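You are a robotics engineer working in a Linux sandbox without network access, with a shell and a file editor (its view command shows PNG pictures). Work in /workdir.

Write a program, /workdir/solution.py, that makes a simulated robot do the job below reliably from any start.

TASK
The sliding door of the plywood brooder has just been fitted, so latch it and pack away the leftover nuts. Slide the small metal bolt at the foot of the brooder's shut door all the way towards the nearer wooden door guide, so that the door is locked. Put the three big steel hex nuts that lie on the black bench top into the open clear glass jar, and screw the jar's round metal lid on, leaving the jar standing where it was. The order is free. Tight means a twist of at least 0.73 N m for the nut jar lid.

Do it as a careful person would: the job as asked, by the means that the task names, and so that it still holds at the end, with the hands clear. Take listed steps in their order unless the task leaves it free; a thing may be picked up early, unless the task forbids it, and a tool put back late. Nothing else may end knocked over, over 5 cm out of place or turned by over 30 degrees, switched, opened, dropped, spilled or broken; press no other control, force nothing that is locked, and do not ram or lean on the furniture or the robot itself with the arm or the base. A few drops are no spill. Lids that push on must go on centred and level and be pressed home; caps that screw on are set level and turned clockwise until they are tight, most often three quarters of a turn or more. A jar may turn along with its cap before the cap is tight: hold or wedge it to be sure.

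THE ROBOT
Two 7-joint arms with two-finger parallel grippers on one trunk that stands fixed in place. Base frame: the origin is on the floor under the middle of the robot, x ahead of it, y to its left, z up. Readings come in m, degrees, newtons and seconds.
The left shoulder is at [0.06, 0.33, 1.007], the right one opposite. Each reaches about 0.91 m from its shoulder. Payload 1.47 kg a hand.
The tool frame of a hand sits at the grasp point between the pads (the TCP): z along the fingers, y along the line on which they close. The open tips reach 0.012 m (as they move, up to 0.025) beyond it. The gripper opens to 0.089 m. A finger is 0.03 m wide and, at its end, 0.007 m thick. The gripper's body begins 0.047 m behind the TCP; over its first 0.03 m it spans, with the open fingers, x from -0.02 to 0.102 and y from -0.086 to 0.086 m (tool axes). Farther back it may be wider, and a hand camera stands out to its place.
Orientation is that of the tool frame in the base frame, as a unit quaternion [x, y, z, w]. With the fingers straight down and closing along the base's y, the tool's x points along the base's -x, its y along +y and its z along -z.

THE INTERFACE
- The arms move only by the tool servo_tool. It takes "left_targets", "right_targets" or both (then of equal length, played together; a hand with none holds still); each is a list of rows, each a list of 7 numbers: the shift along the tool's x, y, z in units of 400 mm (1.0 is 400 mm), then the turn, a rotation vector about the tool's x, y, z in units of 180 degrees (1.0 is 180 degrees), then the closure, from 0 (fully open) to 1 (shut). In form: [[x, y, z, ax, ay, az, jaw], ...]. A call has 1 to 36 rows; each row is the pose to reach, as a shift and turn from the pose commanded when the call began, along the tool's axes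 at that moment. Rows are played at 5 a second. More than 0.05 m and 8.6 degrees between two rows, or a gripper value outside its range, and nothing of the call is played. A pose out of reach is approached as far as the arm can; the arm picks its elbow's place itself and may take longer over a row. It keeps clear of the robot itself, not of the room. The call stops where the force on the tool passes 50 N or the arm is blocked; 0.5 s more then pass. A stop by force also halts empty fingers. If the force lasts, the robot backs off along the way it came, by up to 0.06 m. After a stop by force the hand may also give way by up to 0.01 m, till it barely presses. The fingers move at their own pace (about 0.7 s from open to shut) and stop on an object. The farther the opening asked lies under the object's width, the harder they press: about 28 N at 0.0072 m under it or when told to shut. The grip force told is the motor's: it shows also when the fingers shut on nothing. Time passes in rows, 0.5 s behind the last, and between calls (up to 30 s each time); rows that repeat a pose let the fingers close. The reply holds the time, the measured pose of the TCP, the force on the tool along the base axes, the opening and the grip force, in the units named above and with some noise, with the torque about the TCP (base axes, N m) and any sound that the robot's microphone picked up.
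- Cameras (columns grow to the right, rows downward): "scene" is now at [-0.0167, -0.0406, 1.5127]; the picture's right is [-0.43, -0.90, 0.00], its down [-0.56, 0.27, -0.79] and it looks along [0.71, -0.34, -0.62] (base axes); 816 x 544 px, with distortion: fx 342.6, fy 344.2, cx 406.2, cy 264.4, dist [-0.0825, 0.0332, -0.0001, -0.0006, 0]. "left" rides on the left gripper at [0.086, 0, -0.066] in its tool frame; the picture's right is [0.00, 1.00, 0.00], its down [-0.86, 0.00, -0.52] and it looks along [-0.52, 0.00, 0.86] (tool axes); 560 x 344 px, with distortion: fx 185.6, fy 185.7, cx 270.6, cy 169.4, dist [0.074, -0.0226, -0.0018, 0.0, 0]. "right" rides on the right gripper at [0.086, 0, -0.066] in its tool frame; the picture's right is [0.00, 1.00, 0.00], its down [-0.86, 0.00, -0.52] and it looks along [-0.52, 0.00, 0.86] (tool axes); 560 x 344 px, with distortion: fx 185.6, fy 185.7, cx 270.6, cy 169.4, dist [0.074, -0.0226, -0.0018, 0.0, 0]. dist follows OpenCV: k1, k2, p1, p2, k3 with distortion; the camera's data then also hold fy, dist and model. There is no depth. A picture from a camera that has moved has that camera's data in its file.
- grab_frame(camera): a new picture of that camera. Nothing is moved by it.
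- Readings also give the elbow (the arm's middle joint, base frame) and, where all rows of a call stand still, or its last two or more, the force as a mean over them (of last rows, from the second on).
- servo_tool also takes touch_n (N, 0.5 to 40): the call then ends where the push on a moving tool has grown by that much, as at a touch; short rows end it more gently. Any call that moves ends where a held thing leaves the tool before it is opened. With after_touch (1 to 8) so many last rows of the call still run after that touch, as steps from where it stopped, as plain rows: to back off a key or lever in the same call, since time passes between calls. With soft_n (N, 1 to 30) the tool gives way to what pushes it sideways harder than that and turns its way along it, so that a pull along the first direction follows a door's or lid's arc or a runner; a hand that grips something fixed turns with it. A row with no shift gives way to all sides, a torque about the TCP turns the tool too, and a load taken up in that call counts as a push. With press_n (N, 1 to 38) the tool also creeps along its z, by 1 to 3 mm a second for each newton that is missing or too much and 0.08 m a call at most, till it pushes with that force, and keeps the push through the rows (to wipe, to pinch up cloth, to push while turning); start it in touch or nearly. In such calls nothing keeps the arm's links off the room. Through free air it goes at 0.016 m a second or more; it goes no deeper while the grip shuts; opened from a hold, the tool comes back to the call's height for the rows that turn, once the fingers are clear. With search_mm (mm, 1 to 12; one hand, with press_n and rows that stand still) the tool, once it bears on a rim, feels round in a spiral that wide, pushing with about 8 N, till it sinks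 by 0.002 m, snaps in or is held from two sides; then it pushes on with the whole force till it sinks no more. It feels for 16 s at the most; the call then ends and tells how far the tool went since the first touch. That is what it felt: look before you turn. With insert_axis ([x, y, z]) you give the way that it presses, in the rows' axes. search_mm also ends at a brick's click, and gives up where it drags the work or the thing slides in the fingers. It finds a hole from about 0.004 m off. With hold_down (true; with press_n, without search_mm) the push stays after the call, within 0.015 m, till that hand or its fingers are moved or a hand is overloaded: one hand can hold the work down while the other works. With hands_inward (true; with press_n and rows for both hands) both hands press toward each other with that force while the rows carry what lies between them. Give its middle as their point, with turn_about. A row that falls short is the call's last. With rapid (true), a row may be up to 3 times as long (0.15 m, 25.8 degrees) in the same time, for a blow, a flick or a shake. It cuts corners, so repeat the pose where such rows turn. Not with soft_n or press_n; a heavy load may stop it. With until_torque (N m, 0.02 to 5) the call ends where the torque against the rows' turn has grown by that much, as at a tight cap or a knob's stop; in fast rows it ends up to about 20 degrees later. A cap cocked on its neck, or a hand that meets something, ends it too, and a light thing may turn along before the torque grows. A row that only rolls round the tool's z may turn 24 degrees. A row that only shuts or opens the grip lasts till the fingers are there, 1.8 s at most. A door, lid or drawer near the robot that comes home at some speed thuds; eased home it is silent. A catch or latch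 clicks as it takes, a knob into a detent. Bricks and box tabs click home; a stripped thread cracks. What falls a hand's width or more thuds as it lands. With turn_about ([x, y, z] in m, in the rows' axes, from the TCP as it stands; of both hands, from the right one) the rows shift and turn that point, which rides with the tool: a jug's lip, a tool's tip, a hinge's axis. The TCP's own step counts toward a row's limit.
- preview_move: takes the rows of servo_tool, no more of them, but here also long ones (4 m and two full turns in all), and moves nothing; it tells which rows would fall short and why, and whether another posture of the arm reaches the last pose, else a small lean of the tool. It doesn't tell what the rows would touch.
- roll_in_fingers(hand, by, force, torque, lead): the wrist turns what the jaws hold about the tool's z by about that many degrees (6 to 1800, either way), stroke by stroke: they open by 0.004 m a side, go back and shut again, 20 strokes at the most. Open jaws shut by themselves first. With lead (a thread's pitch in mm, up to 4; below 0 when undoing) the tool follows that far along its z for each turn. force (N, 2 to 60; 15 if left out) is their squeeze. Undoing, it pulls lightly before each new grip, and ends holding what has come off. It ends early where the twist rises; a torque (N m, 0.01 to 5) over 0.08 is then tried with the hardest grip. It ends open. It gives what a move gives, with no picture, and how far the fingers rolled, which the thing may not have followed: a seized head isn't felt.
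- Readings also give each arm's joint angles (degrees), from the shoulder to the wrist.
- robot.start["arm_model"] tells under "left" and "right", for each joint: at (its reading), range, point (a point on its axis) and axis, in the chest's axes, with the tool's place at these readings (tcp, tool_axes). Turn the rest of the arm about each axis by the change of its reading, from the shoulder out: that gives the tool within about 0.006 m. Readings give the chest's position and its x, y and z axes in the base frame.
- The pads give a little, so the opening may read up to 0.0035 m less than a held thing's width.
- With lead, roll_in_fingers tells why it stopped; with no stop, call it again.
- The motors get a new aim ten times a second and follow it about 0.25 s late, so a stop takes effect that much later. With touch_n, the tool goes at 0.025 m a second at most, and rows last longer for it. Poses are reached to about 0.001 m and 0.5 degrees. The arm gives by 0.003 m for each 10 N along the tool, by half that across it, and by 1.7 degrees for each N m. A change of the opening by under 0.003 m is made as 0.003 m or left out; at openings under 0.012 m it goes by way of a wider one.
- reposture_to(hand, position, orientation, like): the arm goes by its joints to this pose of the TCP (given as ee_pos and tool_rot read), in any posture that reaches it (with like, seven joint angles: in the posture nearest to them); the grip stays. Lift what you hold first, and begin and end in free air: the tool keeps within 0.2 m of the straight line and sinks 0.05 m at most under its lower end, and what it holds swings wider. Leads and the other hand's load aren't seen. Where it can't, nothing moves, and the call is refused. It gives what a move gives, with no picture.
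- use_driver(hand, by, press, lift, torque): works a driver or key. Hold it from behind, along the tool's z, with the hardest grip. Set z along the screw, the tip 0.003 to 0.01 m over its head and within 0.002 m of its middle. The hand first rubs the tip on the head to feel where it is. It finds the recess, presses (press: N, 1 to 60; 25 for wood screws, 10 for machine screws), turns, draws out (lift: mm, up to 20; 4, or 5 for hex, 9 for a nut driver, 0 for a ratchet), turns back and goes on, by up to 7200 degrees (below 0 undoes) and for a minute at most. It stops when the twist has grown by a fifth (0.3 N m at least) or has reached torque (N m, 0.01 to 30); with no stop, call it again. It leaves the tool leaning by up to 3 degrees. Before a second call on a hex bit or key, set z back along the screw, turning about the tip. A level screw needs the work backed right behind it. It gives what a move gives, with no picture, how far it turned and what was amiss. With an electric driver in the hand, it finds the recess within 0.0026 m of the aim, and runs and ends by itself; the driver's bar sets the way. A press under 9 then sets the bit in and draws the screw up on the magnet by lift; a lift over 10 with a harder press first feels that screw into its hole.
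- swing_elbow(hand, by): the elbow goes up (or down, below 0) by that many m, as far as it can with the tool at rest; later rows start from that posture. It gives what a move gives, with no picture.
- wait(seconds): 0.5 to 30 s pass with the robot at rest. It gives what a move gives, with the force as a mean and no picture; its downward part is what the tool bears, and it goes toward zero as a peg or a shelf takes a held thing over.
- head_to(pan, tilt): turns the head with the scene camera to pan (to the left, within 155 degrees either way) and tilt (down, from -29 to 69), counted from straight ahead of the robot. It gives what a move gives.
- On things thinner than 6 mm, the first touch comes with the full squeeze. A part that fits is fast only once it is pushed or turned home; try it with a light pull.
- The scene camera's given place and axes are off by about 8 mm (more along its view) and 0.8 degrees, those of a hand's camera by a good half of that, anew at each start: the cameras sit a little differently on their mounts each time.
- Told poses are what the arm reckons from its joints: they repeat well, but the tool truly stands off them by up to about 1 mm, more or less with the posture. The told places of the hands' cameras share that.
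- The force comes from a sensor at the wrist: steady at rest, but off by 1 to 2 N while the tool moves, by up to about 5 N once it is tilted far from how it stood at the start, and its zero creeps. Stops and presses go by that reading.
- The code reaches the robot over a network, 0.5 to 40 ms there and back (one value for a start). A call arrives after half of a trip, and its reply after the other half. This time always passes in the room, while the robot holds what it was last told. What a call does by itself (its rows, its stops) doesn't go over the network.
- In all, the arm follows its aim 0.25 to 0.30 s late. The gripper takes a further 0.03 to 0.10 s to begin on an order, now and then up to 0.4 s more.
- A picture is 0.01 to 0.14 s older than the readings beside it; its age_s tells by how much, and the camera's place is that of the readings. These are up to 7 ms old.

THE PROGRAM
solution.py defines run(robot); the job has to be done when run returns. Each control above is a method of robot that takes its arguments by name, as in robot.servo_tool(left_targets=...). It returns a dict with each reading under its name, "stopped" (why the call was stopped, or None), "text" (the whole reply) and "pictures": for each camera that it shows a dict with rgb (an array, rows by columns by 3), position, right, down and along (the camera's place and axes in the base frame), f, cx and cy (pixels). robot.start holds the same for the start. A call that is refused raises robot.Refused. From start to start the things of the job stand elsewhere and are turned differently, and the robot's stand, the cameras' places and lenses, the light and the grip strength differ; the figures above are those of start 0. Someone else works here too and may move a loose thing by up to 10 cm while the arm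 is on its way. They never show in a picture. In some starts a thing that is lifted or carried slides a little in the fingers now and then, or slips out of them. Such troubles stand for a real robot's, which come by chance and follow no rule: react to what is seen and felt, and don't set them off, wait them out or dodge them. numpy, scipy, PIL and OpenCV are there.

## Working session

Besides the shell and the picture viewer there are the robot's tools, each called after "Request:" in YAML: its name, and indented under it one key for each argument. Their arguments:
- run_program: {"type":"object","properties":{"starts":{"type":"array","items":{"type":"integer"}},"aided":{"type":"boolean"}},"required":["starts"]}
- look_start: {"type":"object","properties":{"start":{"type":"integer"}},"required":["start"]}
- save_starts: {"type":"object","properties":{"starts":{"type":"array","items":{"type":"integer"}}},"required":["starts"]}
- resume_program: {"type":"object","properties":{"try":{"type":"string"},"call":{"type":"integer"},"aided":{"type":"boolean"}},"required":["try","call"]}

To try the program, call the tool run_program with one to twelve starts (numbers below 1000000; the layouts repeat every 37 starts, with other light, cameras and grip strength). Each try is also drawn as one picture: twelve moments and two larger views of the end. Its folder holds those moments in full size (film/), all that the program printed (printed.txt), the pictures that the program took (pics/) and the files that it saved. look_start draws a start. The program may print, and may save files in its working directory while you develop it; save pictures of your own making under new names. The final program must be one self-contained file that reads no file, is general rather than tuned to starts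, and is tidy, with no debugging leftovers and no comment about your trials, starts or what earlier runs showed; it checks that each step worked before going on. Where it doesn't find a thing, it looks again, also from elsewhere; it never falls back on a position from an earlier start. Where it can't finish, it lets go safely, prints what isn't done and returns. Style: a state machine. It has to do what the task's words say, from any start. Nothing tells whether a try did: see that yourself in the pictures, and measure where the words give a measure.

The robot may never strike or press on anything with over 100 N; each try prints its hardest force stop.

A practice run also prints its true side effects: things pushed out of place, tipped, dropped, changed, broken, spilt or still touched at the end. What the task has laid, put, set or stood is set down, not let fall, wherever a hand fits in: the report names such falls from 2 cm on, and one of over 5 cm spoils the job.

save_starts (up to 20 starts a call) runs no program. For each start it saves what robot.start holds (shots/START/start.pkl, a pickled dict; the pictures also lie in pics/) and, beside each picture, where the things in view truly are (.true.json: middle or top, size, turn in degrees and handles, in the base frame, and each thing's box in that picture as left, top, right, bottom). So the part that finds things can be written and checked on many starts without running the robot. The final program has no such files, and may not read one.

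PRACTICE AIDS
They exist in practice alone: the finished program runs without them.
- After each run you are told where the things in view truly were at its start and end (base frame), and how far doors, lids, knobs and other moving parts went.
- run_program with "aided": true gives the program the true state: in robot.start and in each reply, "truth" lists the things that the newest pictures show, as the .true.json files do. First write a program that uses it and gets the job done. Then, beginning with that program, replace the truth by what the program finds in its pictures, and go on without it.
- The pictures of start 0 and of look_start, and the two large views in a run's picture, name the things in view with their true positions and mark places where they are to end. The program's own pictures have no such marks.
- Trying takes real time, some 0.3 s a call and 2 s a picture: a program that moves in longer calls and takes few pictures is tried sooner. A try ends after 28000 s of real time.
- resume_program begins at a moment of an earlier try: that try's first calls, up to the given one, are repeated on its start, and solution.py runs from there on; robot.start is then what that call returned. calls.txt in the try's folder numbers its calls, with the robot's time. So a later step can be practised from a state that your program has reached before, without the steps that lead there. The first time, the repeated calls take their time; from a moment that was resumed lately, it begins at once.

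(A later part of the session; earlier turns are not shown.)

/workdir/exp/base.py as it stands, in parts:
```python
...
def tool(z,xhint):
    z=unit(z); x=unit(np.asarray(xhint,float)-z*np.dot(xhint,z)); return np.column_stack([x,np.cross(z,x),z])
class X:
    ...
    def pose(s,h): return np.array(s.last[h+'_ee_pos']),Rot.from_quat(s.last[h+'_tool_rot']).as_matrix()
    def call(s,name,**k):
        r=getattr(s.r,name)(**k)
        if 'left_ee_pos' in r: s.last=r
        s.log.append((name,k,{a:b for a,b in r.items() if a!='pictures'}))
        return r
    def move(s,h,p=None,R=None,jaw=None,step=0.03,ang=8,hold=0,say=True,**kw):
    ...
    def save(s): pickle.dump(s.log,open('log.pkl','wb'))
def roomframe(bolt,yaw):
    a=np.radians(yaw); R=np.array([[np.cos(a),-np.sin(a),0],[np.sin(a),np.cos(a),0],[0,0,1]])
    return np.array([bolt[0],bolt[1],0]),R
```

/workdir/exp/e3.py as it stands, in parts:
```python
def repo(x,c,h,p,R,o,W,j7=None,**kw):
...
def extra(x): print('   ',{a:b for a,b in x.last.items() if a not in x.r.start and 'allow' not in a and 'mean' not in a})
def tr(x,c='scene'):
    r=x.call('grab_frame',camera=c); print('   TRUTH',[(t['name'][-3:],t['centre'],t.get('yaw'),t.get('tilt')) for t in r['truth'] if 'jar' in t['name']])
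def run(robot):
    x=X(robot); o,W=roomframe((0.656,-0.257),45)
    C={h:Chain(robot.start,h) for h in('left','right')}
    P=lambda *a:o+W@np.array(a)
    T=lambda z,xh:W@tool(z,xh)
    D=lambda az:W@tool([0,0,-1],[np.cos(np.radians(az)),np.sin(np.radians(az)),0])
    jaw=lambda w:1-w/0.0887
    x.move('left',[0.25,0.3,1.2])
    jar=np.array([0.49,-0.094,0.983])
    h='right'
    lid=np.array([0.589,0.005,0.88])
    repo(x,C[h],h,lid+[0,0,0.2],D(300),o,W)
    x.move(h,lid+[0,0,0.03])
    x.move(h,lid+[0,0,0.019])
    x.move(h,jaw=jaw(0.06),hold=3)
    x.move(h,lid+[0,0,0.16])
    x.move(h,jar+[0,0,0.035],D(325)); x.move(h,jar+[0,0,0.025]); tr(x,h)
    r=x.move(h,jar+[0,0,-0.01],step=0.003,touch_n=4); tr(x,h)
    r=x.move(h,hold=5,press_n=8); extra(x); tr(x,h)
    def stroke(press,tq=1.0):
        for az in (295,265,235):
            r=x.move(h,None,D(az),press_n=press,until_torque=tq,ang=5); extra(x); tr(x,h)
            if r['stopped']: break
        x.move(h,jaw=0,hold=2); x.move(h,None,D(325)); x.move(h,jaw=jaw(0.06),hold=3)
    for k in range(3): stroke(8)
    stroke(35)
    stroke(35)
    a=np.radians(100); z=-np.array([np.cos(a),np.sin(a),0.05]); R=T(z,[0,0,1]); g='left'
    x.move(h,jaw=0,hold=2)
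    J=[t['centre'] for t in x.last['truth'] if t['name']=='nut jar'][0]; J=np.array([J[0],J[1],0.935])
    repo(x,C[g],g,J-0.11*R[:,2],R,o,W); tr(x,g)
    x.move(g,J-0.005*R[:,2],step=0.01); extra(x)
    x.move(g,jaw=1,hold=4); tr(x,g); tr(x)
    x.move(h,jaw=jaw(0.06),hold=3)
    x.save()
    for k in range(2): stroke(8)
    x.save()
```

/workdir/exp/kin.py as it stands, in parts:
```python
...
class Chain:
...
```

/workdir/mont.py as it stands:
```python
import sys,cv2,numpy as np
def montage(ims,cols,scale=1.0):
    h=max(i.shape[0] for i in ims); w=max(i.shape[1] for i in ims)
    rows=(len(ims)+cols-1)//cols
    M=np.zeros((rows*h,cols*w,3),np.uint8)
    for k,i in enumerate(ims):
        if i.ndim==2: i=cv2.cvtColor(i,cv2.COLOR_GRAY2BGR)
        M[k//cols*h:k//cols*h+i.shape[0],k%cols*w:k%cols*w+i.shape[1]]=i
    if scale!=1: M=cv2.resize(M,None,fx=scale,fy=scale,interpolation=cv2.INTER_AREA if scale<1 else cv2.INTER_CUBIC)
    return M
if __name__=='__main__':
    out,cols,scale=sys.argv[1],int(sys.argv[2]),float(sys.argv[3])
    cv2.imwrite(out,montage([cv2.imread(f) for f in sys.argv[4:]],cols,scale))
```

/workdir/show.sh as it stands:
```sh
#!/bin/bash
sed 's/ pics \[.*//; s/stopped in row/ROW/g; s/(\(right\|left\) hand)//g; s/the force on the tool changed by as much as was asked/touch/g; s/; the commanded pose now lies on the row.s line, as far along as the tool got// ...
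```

```bash
cd /workdir; python3 - <<'E'
s=open('exp/e3.py').read()
s=s[:s.index('def run')]+'''
def run(robot):
    x=X(robot); o,W=roomframe((0.656,-0.257),45)
    C={h:Chain(robot.start,h) for h in('left','right')}
    P=lambda *a:o+W@np.array(a)
    T=lambda z,xh:W@tool(z,xh)
    D=lambda az:W@tool([0,0,-1],[np.cos(np.radians(az)),np.sin(np.radians(az)),0])
    jaw=lambda w:1-w/0.0887
    x.move('left',[0.25,0.3,1.2],say=0)
    jar=np.array([0.49,-0.094,0.983])
    h='right'
    lid=np.array([0.589,0.005,0.88])
    repo(x,C[h],h,lid+[0,0,0.2],D(300),o,W)
    x.move(h,lid+[0,0,0.03],say=0)
    x.move(h,lid+[0,0,0.019],say=0)
    x.move(h,jaw=jaw(0.06),hold=3)
    x.move(h,lid+[0,0,0.2],say=0)
    a=np.radians(100); z=-np.array([np.cos(a),np.sin(a),0.05]); R=T(z,[0,0,1]); g='left'
    J=np.array([0.49,-0.094,0.935])
    repo(x,C[g],g,J-0.11*R[:,2],R,o,W); tr(x,g)
    x.move(g,J-0.005*R[:,2],step=0.01); extra(x)
    x.move(g,jaw=1,hold=4); tr(x,g)
    x.move(h,jar+[0,0,0.06],D(325)); extra(x); tr(x,h); x.move(h,jar+[0,0,0.025]); extra(x); tr(x,g)
    r=x.move(h,jar+[0,0,-0.01],step=0.003,touch_n=4); extra(x); tr(x,g)
    for k in range(6):
        r=x.move(h,None,D(235),press_n=6,until_torque=0.9,ang=5); extra(x); print('L',r['left_force'],r['left_torque']); tr(x,g)
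        if r['stopped']: break
        p,_=x.pose(h)
        x.move(h,jaw=0,hold=2,say=0); x.move(h,p,D(325)); extra(x); x.move(h,p,say=0); x.move(h,jaw=jaw(0.06),hold=3)
    r=x.call('wait',seconds=0.5); print(r['right_torque'],r['left_torque'])
    tr(x)
    x.save()
    for k in range(6):
        p,R=x.pose(h)
        r=x.move(h,None,R@Rot.from_rotvec([0,0,0.04]).as_matrix(),ang=1,hold=2); extra(x); print('L',r['left_force'],r['left_torque']); tr(x,g)
    x.save()
'''
open('exp/e4.py','w').write(s)
E
cat exp/base.py exp/kin.py exp/body.py exp/e4.py > solution.py
```

```text
(no output)
```

Request:
run_program:
  starts: [0]
  aided: true

```text
start 0: the program ran to its end; ended at 63 s after 45 calls; force stops 0; side effects: nut jar is still touched; nut jar/cap is still touched; picture: runs/006_start0/film.png
truly, at the start (base frame, m): brooder door bolt middle [0.656, -0.257, 0.916], slid to 0.022 (shut 0.0, open 0.022); m-sixteen hex nut middle [0.61, -0.101, 0.886], turned -135.0 degrees; nut jar middle [0.49, -0.094, 0.931], turned -135.0 degrees; m-sixteen hex nut middle [0.667, -0.044, 0.886], turned -135.0 degrees; m-sixteen hex nut middle [0.525, -0.2, 0.886], turned -135.0 degrees; nut jar lid middle [0.589, 0.005, 0.886], turned -135.0 degrees; vice jaw middle [0.521, 0.197, 0.821], slid to 0.096 (shut 0.0, open 0.1); brooder door middle [0.718, -0.222, 1.038], slid to -0.0 (shut 0.0, open 0.25)
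truly, at the end (base frame, m): brooder door bolt middle [0.656, -0.257, 0.916], slid to 0.022 (shut 0.0, open 0.022); m-sixteen hex nut middle [0.61, -0.101, 0.886], turned -135.0 degrees; nut jar middle [0.49, -0.094, 0.932], turned -145.0 degrees; m-sixteen hex nut middle [0.667, -0.044, 0.886], turned -135.0 degrees; m-sixteen hex nut middle [0.525, -0.2, 0.886], turned -135.0 degrees; nut jar lid middle [0.49, -0.094, 0.981], turned -20.0 degrees; brooder door middle [0.718, -0.222, 1.038], slid to -0.0 (shut 0.0, open 0.25); vice jaw middle [0.521, 0.197, 0.821], slid to 0.096 (shut 0.0, open 0.1); vice handle middle [0.505, 0.213, 0.747], turned to 4320.0 degrees (shut 0.0, open 4500.0)
truly, parts that move: brooder door bolt slides from 0 (shut) to 22 (open) mm: 22 at the start, 22 to 22 on the way, 22 at the end; vice jaw slides from 0 (shut) to 100 (open) mm: 96 at the start, 96 to 96 on the way, 96 at the end; brooder door slides from 0 (shut) to 250 (open) mm: -0 at the start, -0 to -0 on the way, -0 at the end; vice handle turns from 0 (shut) to 4500 (open) degrees: 4320 at the start, 4320 to 4320 on the way, 4320 at the end
] T [0.03, -0.07, -0.26] op 0.0728 28.0 q [43.1, 3.0, -14.5, 109.0, 0.3, 68.1, 101.7] stop stopped in row 18 (right hand): the torque grew by the amount asked; the commanded pose is now the measured one pics []
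    {'stopped in row 18 (right hand)': 'the torque grew by the amount asked; the commanded pose is now the measured one'}
L [0.2, -1.0, 0.3] [0.12, 0.02, 0.29]
   TRUTH [('jar', [0.49, -0.094, 0.932], -136.0, 0), ('lid', [0.49, -0.094, 0.981], -9.0, 0)]
[0.01, 0.02, -0.32] [0.05, -0.07, 0.35]
   TRUTH [('jar', [0.491, -0.094, 0.932], -136.0, 0), ('lid', [0.491, -0.094, 0.981], -9.0, 0)]
right t 55.0 p [ 0.4895 -0.094   0.9943] err 0.0003 1.0 F [-0.1, -0.6, 0.1] T [0.02, -0.16, 0.41] op 0.0728 27.9 q [43.1, 3.0, -14.5, 109.0, 0.3, 68.1, 103.0] stop None pics []
    {}
L [-0.2, 0.7, 1.1] [0.23, 0.15, -0.37]
   TRUTH [('jar', [0.49, -0.094, 0.932], -137.0, 0), ('lid', [0.49, -0.094, 0.981], -10.0, 0)]
right t 56.5 p [ 0.4892 -0.094   0.9943] err 0.0003 1.1 F [-0.1, -1.1, 0.4] T [0.02, -0.02, 0.95] op 0.0728 28.0 q [43.2, 3.0, -14.4, 109.0, 0.2, 68.1, 104.2] stop None pics []
    {}
L [0.4, 1.6, 1.1] [0.06, 0.0, -0.88]
   TRUTH [('jar', [0.49, -0.094, 0.932], -138.0, 0), ('lid', [0.49, -0.094, 0.981], -11.0, 0)]
right t 58.1 p [ 0.4893 -0.0937  0.9945] err 0.0004 0.4 F [-2.9, 0.4, 0.5] T [0.01, -0.01, 0.71] op 0.0728 28.1 q [43.1, 3.3, -14.5, 108.6, 0.5, 68.6, 106.6] stop None pics []
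    {}
L [2.1, 0.2, 0.9] [0.16, 0.13, -0.64]
   TRUTH [('jar', [0.49, -0.094, 0.932], -141.0, 0), ('lid', [0.49, -0.094, 0.981], -14.0, 0)]
right t 59.6 p [ 0.4894 -0.0938  0.9946] err 0.0002 0.2 F [-2.4, 0.5, 0.4] T [-0.01, 0.22, 0.65] op 0.0728 27.8 q [43.1, 3.3, -14.5, 108.6, 0.5, 68.6, 109.2] stop None pics []
    {}
L [2.0, 0.0, 0.8] [0.21, -0.1, -0.57]
   TRUTH [('jar', [0.49, -0.094, 0.932], -143.0, 0), ('lid', [0.49, -0.094, 0.981], -16.0, 0)]
right t 61.6 p [ 0.4892 -0.0941  0.9944] err 0.0004 0.3 F [-2.5, -1.0, 0.6] T [0.04, 0.35, 0.84] op 0.0728 28.2 q [43.2, 3.1, -14.5, 108.8, 0.2, 68.3, 111.5] stop None pics []
    {}
L [1.9, 1.2, 0.3] [0.07, -0.21, -0.79]
   TRUTH [('jar', [0.49, -0.094, 0.932], -145.0, 0), ('lid', [0.49, -0.094, 0.981], -18.0, 0)]
right t 63.2 p [ 0.4895 -0.0941  0.9945] err 0.0003 0.7 F [-4.1, -2.2, 1.5] T [0.03, 0.12, 1.0] op 0.0728 27.9 q [43.0, 3.3, -14.5, 108.6, 0.6, 68.6, 112.9] stop None pics []
    {}
L [2.6, 0.4, 1.3] [-0.09, 0.07, -0.99]
   TRUTH [('jar', [0.49, -0.094, 0.932], -145.0, 0), ('lid', [0.49, -0.094, 0.981], -20.0, 0)]
```

```bash
cd /workdir; ./show.sh runs/006_start0 | sed 's/ q \[.*\] stop/ stop/; s/^right //; s/stop None//' | grep -v '^    {}' | head -60 | cut -c1-240
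```

```text
want [ 43.3  39.  -23.9  45.1  15.   98.1  41.5] 0.13521967692200348
got [44.8, 39.9, -27.8, 44.2, 17.5, 98.9, 40.5] 4.199999999999999 None [ 0.     -0.0004  0.0005] []
t 11.0 p [0.5886 0.0047 0.8989] err 0.0002 0.0 F [-0.2, -0.3, 0.3] T [0.05, -0.03, 0.0] op 0.0731 27.9 
want [ -29.8  -38.6   90.8  153.2 -154.8   47.4 -155.3] 0.034907817180138564
got [-30.0, -40.4, 91.4, 153.2, -154.6, 47.1, -153.6] 3.6999999999999993 None [-0.0003  0.0001 -0.0004] []
   TRUTH [('jar', [0.49, -0.094, 0.931], -135.0, 0), ('lid', [0.589, 0.004, 1.067], -135.0, 0)]
left t 19.4 p [ 0.486  -0.0911  0.9342] err 0.0011 0.2 F [-0.9, 0.0, 0.4] T [0.08, 0.06, 0.07] op 0.0887 0.0 
left t 21.3 p [ 0.4864 -0.0908  0.9355] err 0.0014 0.3 F [-0.4, 0.4, 3.3] T [-0.02, 0.1, 0.02] op 0.0708 27.8 
   TRUTH [('jar', [0.49, -0.094, 0.932], -135.0, 0), ('lid', [0.589, 0.004, 1.067], -135.0, 0)]
t 23.0 p [ 0.4897 -0.0933  1.0432] err 0.0008 0.3 F [-0.1, 0.0, 0.0] T [0.0, -0.01, 0.0] op 0.0731 28.6 
   TRUTH [('jar', [0.491, -0.094, 0.932], -135.0, 0), ('lid', [0.49, -0.094, 1.031], -110.0, 0)]
t 24.0 p [ 0.4907 -0.0937  1.0078] err 0.0008 0.4 F [0.2, -0.2, 0.2] T [0.05, 0.03, 0.0] op 0.0731 27.8 
   TRUTH [('jar', [0.491, -0.094, 0.932], -135.0, 0), ('lid', [0.491, -0.094, 0.995], -110.0, 0)]
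t 25.6 p [ 0.4905 -0.0933  0.996 ] err 0.023 0.1 F [0.1, 0.0, 0.4] T [0.01, -0.02, 0.01] op 0.0731 27.5 stop ROW 6 : touch
    {'ROW 6 ': "touch"}
   TRUTH [('jar', [0.49, -0.094, 0.932], -135.0, 0), ('lid', [0.49, -0.094, 0.984], -110.0, 0)]
t 29.8 p [ 0.4899 -0.0941  0.9952] err 0.0013 0.1 F [-2.2, -0.4, 5.7] T [-0.07, 0.07, 0.06] op 0.0731 27.8 
L [-0.2, 0.1, 0.6] [0.19, 0.01, 0.01]
   TRUTH [('jar', [0.49, -0.094, 0.932], -135.0, 0), ('lid', [0.49, -0.094, 0.983], 160.0, 0)]
t 34.4 p [ 0.4894 -0.0942  0.9922] err 0.003 0.0 F [-0.1, -0.2, 0.2] T [0.03, -0.02, 0.0] op 0.0887 0.1 
t 36.7 p [ 0.4905 -0.0939  0.9958] err 0.0007 0.1 F [-1.3, 0.2, 1.7] T [0.09, -0.05, 0.02] op 0.0731 28.1 
t 40.8 p [ 0.49   -0.0944  0.9948] err 0.0012 0.6 F [-2.8, -0.8, 5.9] T [-0.02, -0.01, 0.07] op 0.0731 28.0 
L [0.3, -0.1, 0.7] [0.15, 0.05, -0.01]
   TRUTH [('jar', [0.491, -0.094, 0.932], -135.0, 0), ('lid', [0.491, -0.094, 0.982], 71.0, 0)]
t 45.5 p [ 0.4904 -0.094   0.9913] err 0.0035 0.4 F [-0.1, -0.1, -0.1] T [0.01, -0.01, -0.01] op 0.0887 0.1 
t 47.9 p [ 0.4896 -0.0941  0.9955] err 0.001 0.2 F [-1.2, 0.8, 2.0] T [0.04, -0.03, 0.01] op 0.0731 27.6 
t 52.5 p [ 0.4897 -0.0942  0.9943] err 0.0012 6.9 F [-0.4, 0.4, 0.7] T [0.03, -0.07, -0.26] op 0.0728 28.0 stop ROW 18 : the torque grew by the amount asked; the commanded pose i
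    {'ROW 18 ': 'the torque grew by the amount asked; the commanded pose is now the measured one'}
L [0.2, -1.0, 0.3] [0.12, 0.02, 0.29]
   TRUTH [('jar', [0.49, -0.094, 0.932], -136.0, 0), ('lid', [0.49, -0.094, 0.981], -9.0, 0)]
[0.01, 0.02, -0.32] [0.05, -0.07, 0.35]
   TRUTH [('jar', [0.491, -0.094, 0.932], -136.0, 0), ('lid', [0.491, -0.094, 0.981], -9.0, 0)]
t 55.0 p [ 0.4895 -0.094   0.9943] err 0.0003 1.0 F [-0.1, -0.6, 0.1] T [0.02, -0.16, 0.41] op 0.0728 27.9 
L [-0.2, 0.7, 1.1] [0.23, 0.15, -0.37]
   TRUTH [('jar', [0.49, -0.094, 0.932], -137.0, 0), ('lid', [0.49, -0.094, 0.981], -10.0, 0)]
t 56.5 p [ 0.4892 -0.094   0.9943] err 0.0003 1.1 F [-0.1, -1.1, 0.4] T [0.02, -0.02, 0.95] op 0.0728 28.0 
L [0.4, 1.6, 1.1] [0.06, 0.0, -0.88]
   TRUTH [('jar', [0.49, -0.094, 0.932], -138.0, 0), ('lid', [0.49, -0.094, 0.981], -11.0, 0)]
t 58.1 p [ 0.4893 -0.0937  0.9945] err 0.0004 0.4 F [-2.9, 0.4, 0.5] T [0.01, -0.01, 0.71] op 0.0728 28.1 
L [2.1, 0.2, 0.9] [0.16, 0.13, -0.64]
   TRUTH [('jar', [0.49, -0.094, 0.932], -141.0, 0), ('lid', [0.49, -0.094, 0.981], -14.0, 0)]
t 59.6 p [ 0.4894 -0.0938  0.9946] err 0.0002 0.2 F [-2.4, 0.5, 0.4] T [-0.01, 0.22, 0.65] op 0.0728 27.8 
L [2.0, 0.0, 0.8] [0.21, -0.1, -0.57]
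   TRUTH [('jar', [0.49, -0.094, 0.932], -143.0, 0), ('lid', [0.49, -0.094, 0.981], -16.0, 0)]
t 61.6 p [ 0.4892 -0.0941  0.9944] err 0.0004 0.3 F [-2.5, -1.0, 0.6] T [0.04, 0.35, 0.84] op 0.0728 28.2 
L [1.9, 1.2, 0.3] [0.07, -0.21, -0.79]
   TRUTH [('jar', [0.49, -0.094, 0.932], -145.0, 0), ('lid', [0.49, -0.094, 0.981], -18.0, 0)]
t 63.2 p [ 0.4895 -0.0941  0.9945] err 0.0003 0.7 F [-4.1, -2.2, 1.5] T [0.03, 0.12, 1.0] op 0.0728 27.9 
L [2.6, 0.4, 1.3] [-0.09, 0.07, -0.99]
   TRUTH [('jar', [0.49, -0.094, 0.932], -145.0, 0), ('lid', [0.49, -0.094, 0.981], -20.0, 0)]
```

```bash
cd /workdir; cat > exp/e5.py <<'E'
def run(robot):
    row=[[0,0,0,0,0,0,1]]*8
    r=robot.servo_tool(left_targets=row,right_targets=row)
    print('GRIP',r['left_gripper_force'],r['right_gripper_force'],robot.wait(seconds=1)['left_gripper_force'])
    if abs(robot.start['right_ee_pos'][1]+0.6696)<0.002 or abs(robot.start['right_ee_pos'][1]+0.3717)<0.002:
        for pan,tilt in[(-130,25),(-70,25),(0,0),(70,25),(130,25),(0,69)]:
            robot.head_to(pan=pan,tilt=tilt); robot.grab_frame(camera='scene')
E
cat exp/e5.py > solution.py
```

```text
(no output)
```

Request:
run_program:
  starts: [0,1,2,3,4,19]

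```text
start 0: the program ran to its end; ended at 4 s after 2 calls; force stops 0; side effects: none; picture: runs/007_start0/film.png
truly, at the start (base frame, m): brooder door bolt middle [0.656, -0.257, 0.916], slid to 0.022 (shut 0.0, open 0.022); m-sixteen hex nut middle [0.61, -0.101, 0.886], turned -135.0 degrees; nut jar middle [0.49, -0.094, 0.931], turned -135.0 degrees; m-sixteen hex nut middle [0.667, -0.044, 0.886], turned -135.0 degrees; m-sixteen hex nut middle [0.525, -0.2, 0.886], turned -135.0 degrees; nut jar lid middle [0.589, 0.005, 0.886], turned -135.0 degrees; vice jaw middle [0.521, 0.197, 0.821], slid to 0.096 (shut 0.0, open 0.1); brooder door middle [0.718, -0.222, 1.038], slid to -0.0 (shut 0.0, open 0.25)
truly, at the end (base frame, m): brooder door bolt middle [0.656, -0.257, 0.916], slid to 0.022 (shut 0.0, open 0.022); m-sixteen hex nut middle [0.61, -0.101, 0.886], turned -135.0 degrees; nut jar middle [0.49, -0.094, 0.931], turned -135.0 degrees; m-sixteen hex nut middle [0.667, -0.044, 0.886], turned -135.0 degrees; m-sixteen hex nut middle [0.525, -0.2, 0.886], turned -135.0 degrees; nut jar lid middle [0.589, 0.005, 0.886], turned -135.0 degrees; vice jaw middle [0.521, 0.197, 0.821], slid to 0.096 (shut 0.0, open 0.1); brooder door middle [0.718, -0.222, 1.038], slid to -0.0 (shut 0.0, open 0.25)
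truly, parts that move: brooder door bolt slides from 0 (shut) to 22 (open) mm: 22 at the start, 22 to 22 on the way, 22 at the end; vice jaw slides from 0 (shut) to 100 (open) mm: 96 at the start, 96 to 96 on the way, 96 at the end; brooder door slides from 0 (shut) to 250 (open) mm: -0 at the start, -0 to -0 on the way, -0 at the end
GRIP 23.0 21.6 22.4

start 1: the program ran to its end; ended at 4 s after 2 calls; force stops 0; side effects: none; picture: runs/007_start1/film.png
truly, at the start (base frame, m): brooder door bolt middle [0.666, -0.143, 0.916], slid to 0.022 (shut 0.0, open 0.022); m-sixteen hex nut middle [0.621, 0.013, 0.886], turned -135.0 degrees; nut jar middle [0.501, 0.02, 0.931], turned -135.0 degrees; m-sixteen hex nut middle [0.677, 0.069, 0.886], turned -135.0 degrees; m-sixteen hex nut middle [0.536, -0.086, 0.886], turned -135.0 degrees; brooder door middle [0.729, -0.108, 1.038], slid to -0.0 (shut 0.0, open 0.25)
truly, at the end (base frame, m): brooder door bolt middle [0.666, -0.143, 0.916], slid to 0.022 (shut 0.0, open 0.022); m-sixteen hex nut middle [0.621, 0.013, 0.886], turned -135.0 degrees; nut jar middle [0.501, 0.02, 0.931], turned -135.0 degrees; m-sixteen hex nut middle [0.677, 0.069, 0.886], turned -135.0 degrees; m-sixteen hex nut middle [0.536, -0.086, 0.886], turned -135.0 degrees; brooder door middle [0.729, -0.108, 1.038], slid to -0.0 (shut 0.0, open 0.25)
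truly, parts that move: brooder door bolt slides from 0 (shut) to 22 (open) mm: 22 at the start, 22 to 22 on the way, 22 at the end; brooder door slides from 0 (shut) to 250 (open) mm: -0 at the start, -0 to -0 on the way, -0 at the end
GRIP 22.8 22.9 22.6

start 2: the program ran to its end; ended at 5 s after 2 calls; force stops 0; side effects: none; picture: runs/007_start2/film.png
truly, at the start (base frame, m): brooder door bolt middle [0.689, -0.12, 0.916], slid to 0.022 (shut 0.0, open 0.022); m-sixteen hex nut middle [0.643, 0.035, 0.886], turned -135.0 degrees; nut jar middle [0.523, 0.043, 0.931], turned -135.0 degrees; m-sixteen hex nut middle [0.7, 0.092, 0.886], turned -135.0 degrees; m-sixteen hex nut middle [0.559, -0.064, 0.886], turned -135.0 degrees
truly, at the end (base frame, m): brooder door bolt middle [0.689, -0.12, 0.916], slid to 0.022 (shut 0.0, open 0.022); m-sixteen hex nut middle [0.643, 0.035, 0.886], turned -135.0 degrees; nut jar middle [0.523, 0.043, 0.931], turned -135.0 degrees; m-sixteen hex nut middle [0.7, 0.092, 0.886], turned -135.0 degrees; m-sixteen hex nut middle [0.559, -0.064, 0.886], turned -135.0 degrees
truly, parts that move: brooder door bolt slides from 0 (shut) to 22 (open) mm: 22 at the start, 22 to 22 on the way, 22 at the end
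GRIP 23.2 19.0 22.1

start 3: the program ran to its end; ended at 4 s after 2 calls; force stops 0; side effects: none; picture: runs/007_start3/film.png
truly, at the start (base frame, m): brooder door bolt middle [0.632, -0.247, 0.916], slid to 0.022 (shut 0.0, open 0.022); m-sixteen hex nut middle [0.587, -0.092, 0.886], turned -135.0 degrees; nut jar middle [0.467, -0.085, 0.931], turned -135.0 degrees; m-sixteen hex nut middle [0.643, -0.035, 0.886], turned -135.0 degrees; m-sixteen hex nut middle [0.502, -0.191, 0.886], turned -135.0 degrees; nut jar lid middle [0.566, 0.014, 0.886], turned -135.0 degrees; vice jaw middle [0.592, 0.197, 0.821], slid to 0.096 (shut 0.0, open 0.1); brooder door middle [0.695, -0.213, 1.038], slid to -0.0 (shut 0.0, open 0.25)
truly, at the end (base frame, m): brooder door bolt middle [0.632, -0.247, 0.916], slid to 0.022 (shut 0.0, open 0.022); m-sixteen hex nut middle [0.587, -0.092, 0.886], turned -135.0 degrees; nut jar middle [0.467, -0.085, 0.931], turned -135.0 degrees; m-sixteen hex nut middle [0.643, -0.035, 0.886], turned -135.0 degrees; m-sixteen hex nut middle [0.502, -0.191, 0.886], turned -135.0 degrees; nut jar lid middle [0.566, 0.014, 0.886], turned -135.0 degrees; vice jaw middle [0.592, 0.197, 0.821], slid to 0.096 (shut 0.0, open 0.1); brooder door middle [0.695, -0.213, 1.038], slid to -0.0 (shut 0.0, open 0.25)
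truly, parts that move: brooder door bolt slides from 0 (shut) to 22 (open) mm: 22 at the start, 22 to 22 on the way, 22 at the end; vice jaw slides from 0 (shut) to 100 (open) mm: 96 at the start, 96 to 96 on the way, 96 at the end; brooder door slides from 0 (shut) to 250 (open) mm: -0 at the start, -0 to -0 on the way, -0 at the end
GRIP 22.8 22.8 22.7

start 4: the program ran to its end; ended at 16 s after 14 calls; force stops 0; side effects: none; picture: runs/007_start4/film.png
truly, at the start (base frame, m): brooder door bolt middle [0.345, -0.622, 0.916], slid to 0.022 (shut 0.0, open 0.022); m-sixteen hex nut middle [0.423, -0.48, 0.886], turned 180.0 degrees; nut jar middle [0.343, -0.39, 0.931], turned 180.0 degrees; m-sixteen hex nut middle [0.503, -0.48, 0.886], turned 180.0 degrees; m-sixteen hex nut middle [0.293, -0.49, 0.886], turned 180.0 degrees; brooder door middle [0.414, -0.642, 1.038], slid to -0.0 (shut 0.0, open 0.25); nut jar lid middle [0.483, -0.39, 0.886], turned 180.0 degrees
truly, at the end (base frame, m): brooder door bolt middle [0.345, -0.622, 0.916], slid to 0.022 (shut 0.0, open 0.022); m-sixteen hex nut middle [0.423, -0.48, 0.886], turned 180.0 degrees; nut jar middle [0.343, -0.39, 0.931], turned 180.0 degrees; m-sixteen hex nut middle [0.503, -0.48, 0.886], turned 180.0 degrees; m-sixteen hex nut middle [0.293, -0.49, 0.886], turned 180.0 degrees; brooder door middle [0.414, -0.642, 1.038], slid to -0.0 (shut 0.0, open 0.25); nut jar lid middle [0.483, -0.39, 0.886], turned 180.0 degrees
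truly, parts that move: brooder door bolt slides from 0 (shut) to 22 (open) mm: 22 at the start, 22 to 22 on the way, 22 at the end; brooder door slides from 0 (shut) to 250 (open) mm: -0 at the start, -0 to -0 on the way, -0 at the end
GRIP 19.0 22.2 19.5

start 19: the program ran to its end; ended at 16 s after 14 calls; force stops 0; side effects: none; picture: runs/007_start19/film.png
truly, at the start (base frame, m): brooder door bolt middle [0.794, -0.324, 0.916], slid to 0.022 (shut 0.0, open 0.022); m-sixteen hex nut middle [0.749, -0.169, 0.886], turned -135.0 degrees; nut jar middle [0.629, -0.162, 0.931], turned -135.0 degrees; m-sixteen hex nut middle [0.805, -0.112, 0.886], turned -135.0 degrees; m-sixteen hex nut middle [0.65, -0.254, 0.886], turned -135.0 degrees; nut jar lid middle [0.728, -0.063, 0.886], turned -135.0 degrees
truly, at the end (base frame, m): brooder door bolt middle [0.794, -0.324, 0.916], slid to 0.022 (shut 0.0, open 0.022); m-sixteen hex nut middle [0.749, -0.169, 0.886], turned -135.0 degrees; nut jar middle [0.629, -0.162, 0.931], turned -135.0 degrees; m-sixteen hex nut middle [0.805, -0.112, 0.886], turned -135.0 degrees; m-sixteen hex nut middle [0.65, -0.254, 0.886], turned -135.0 degrees; nut jar lid middle [0.728, -0.063, 0.886], turned -135.0 degrees
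truly, parts that move: brooder door bolt slides from 0 (shut) to 22 (open) mm: 22 at the start, 22 to 22 on the way, 22 at the end
GRIP 16.5 19.3 16.6
```

```bash
cd /workdir; grep GRIP runs/*/printed.txt; python3 mont.py v/a.png 3 0.68 $(ls runs/*_start19/pics/*scene.png | tail -6) $(ls runs/*_start4/pics/*scene.png | tail -6 | head -3)
```

```text
runs/007_start0/printed.txt:GRIP 23.0 21.6 22.4
runs/007_start1/printed.txt:GRIP 22.8 22.9 22.6
runs/007_start19/printed.txt:GRIP 16.5 19.3 16.6
runs/007_start2/printed.txt:GRIP 23.2 19.0 22.1
runs/007_start3/printed.txt:GRIP 22.8 22.8 22.7
runs/007_start4/printed.txt:GRIP 19.0 22.2 19.5
```

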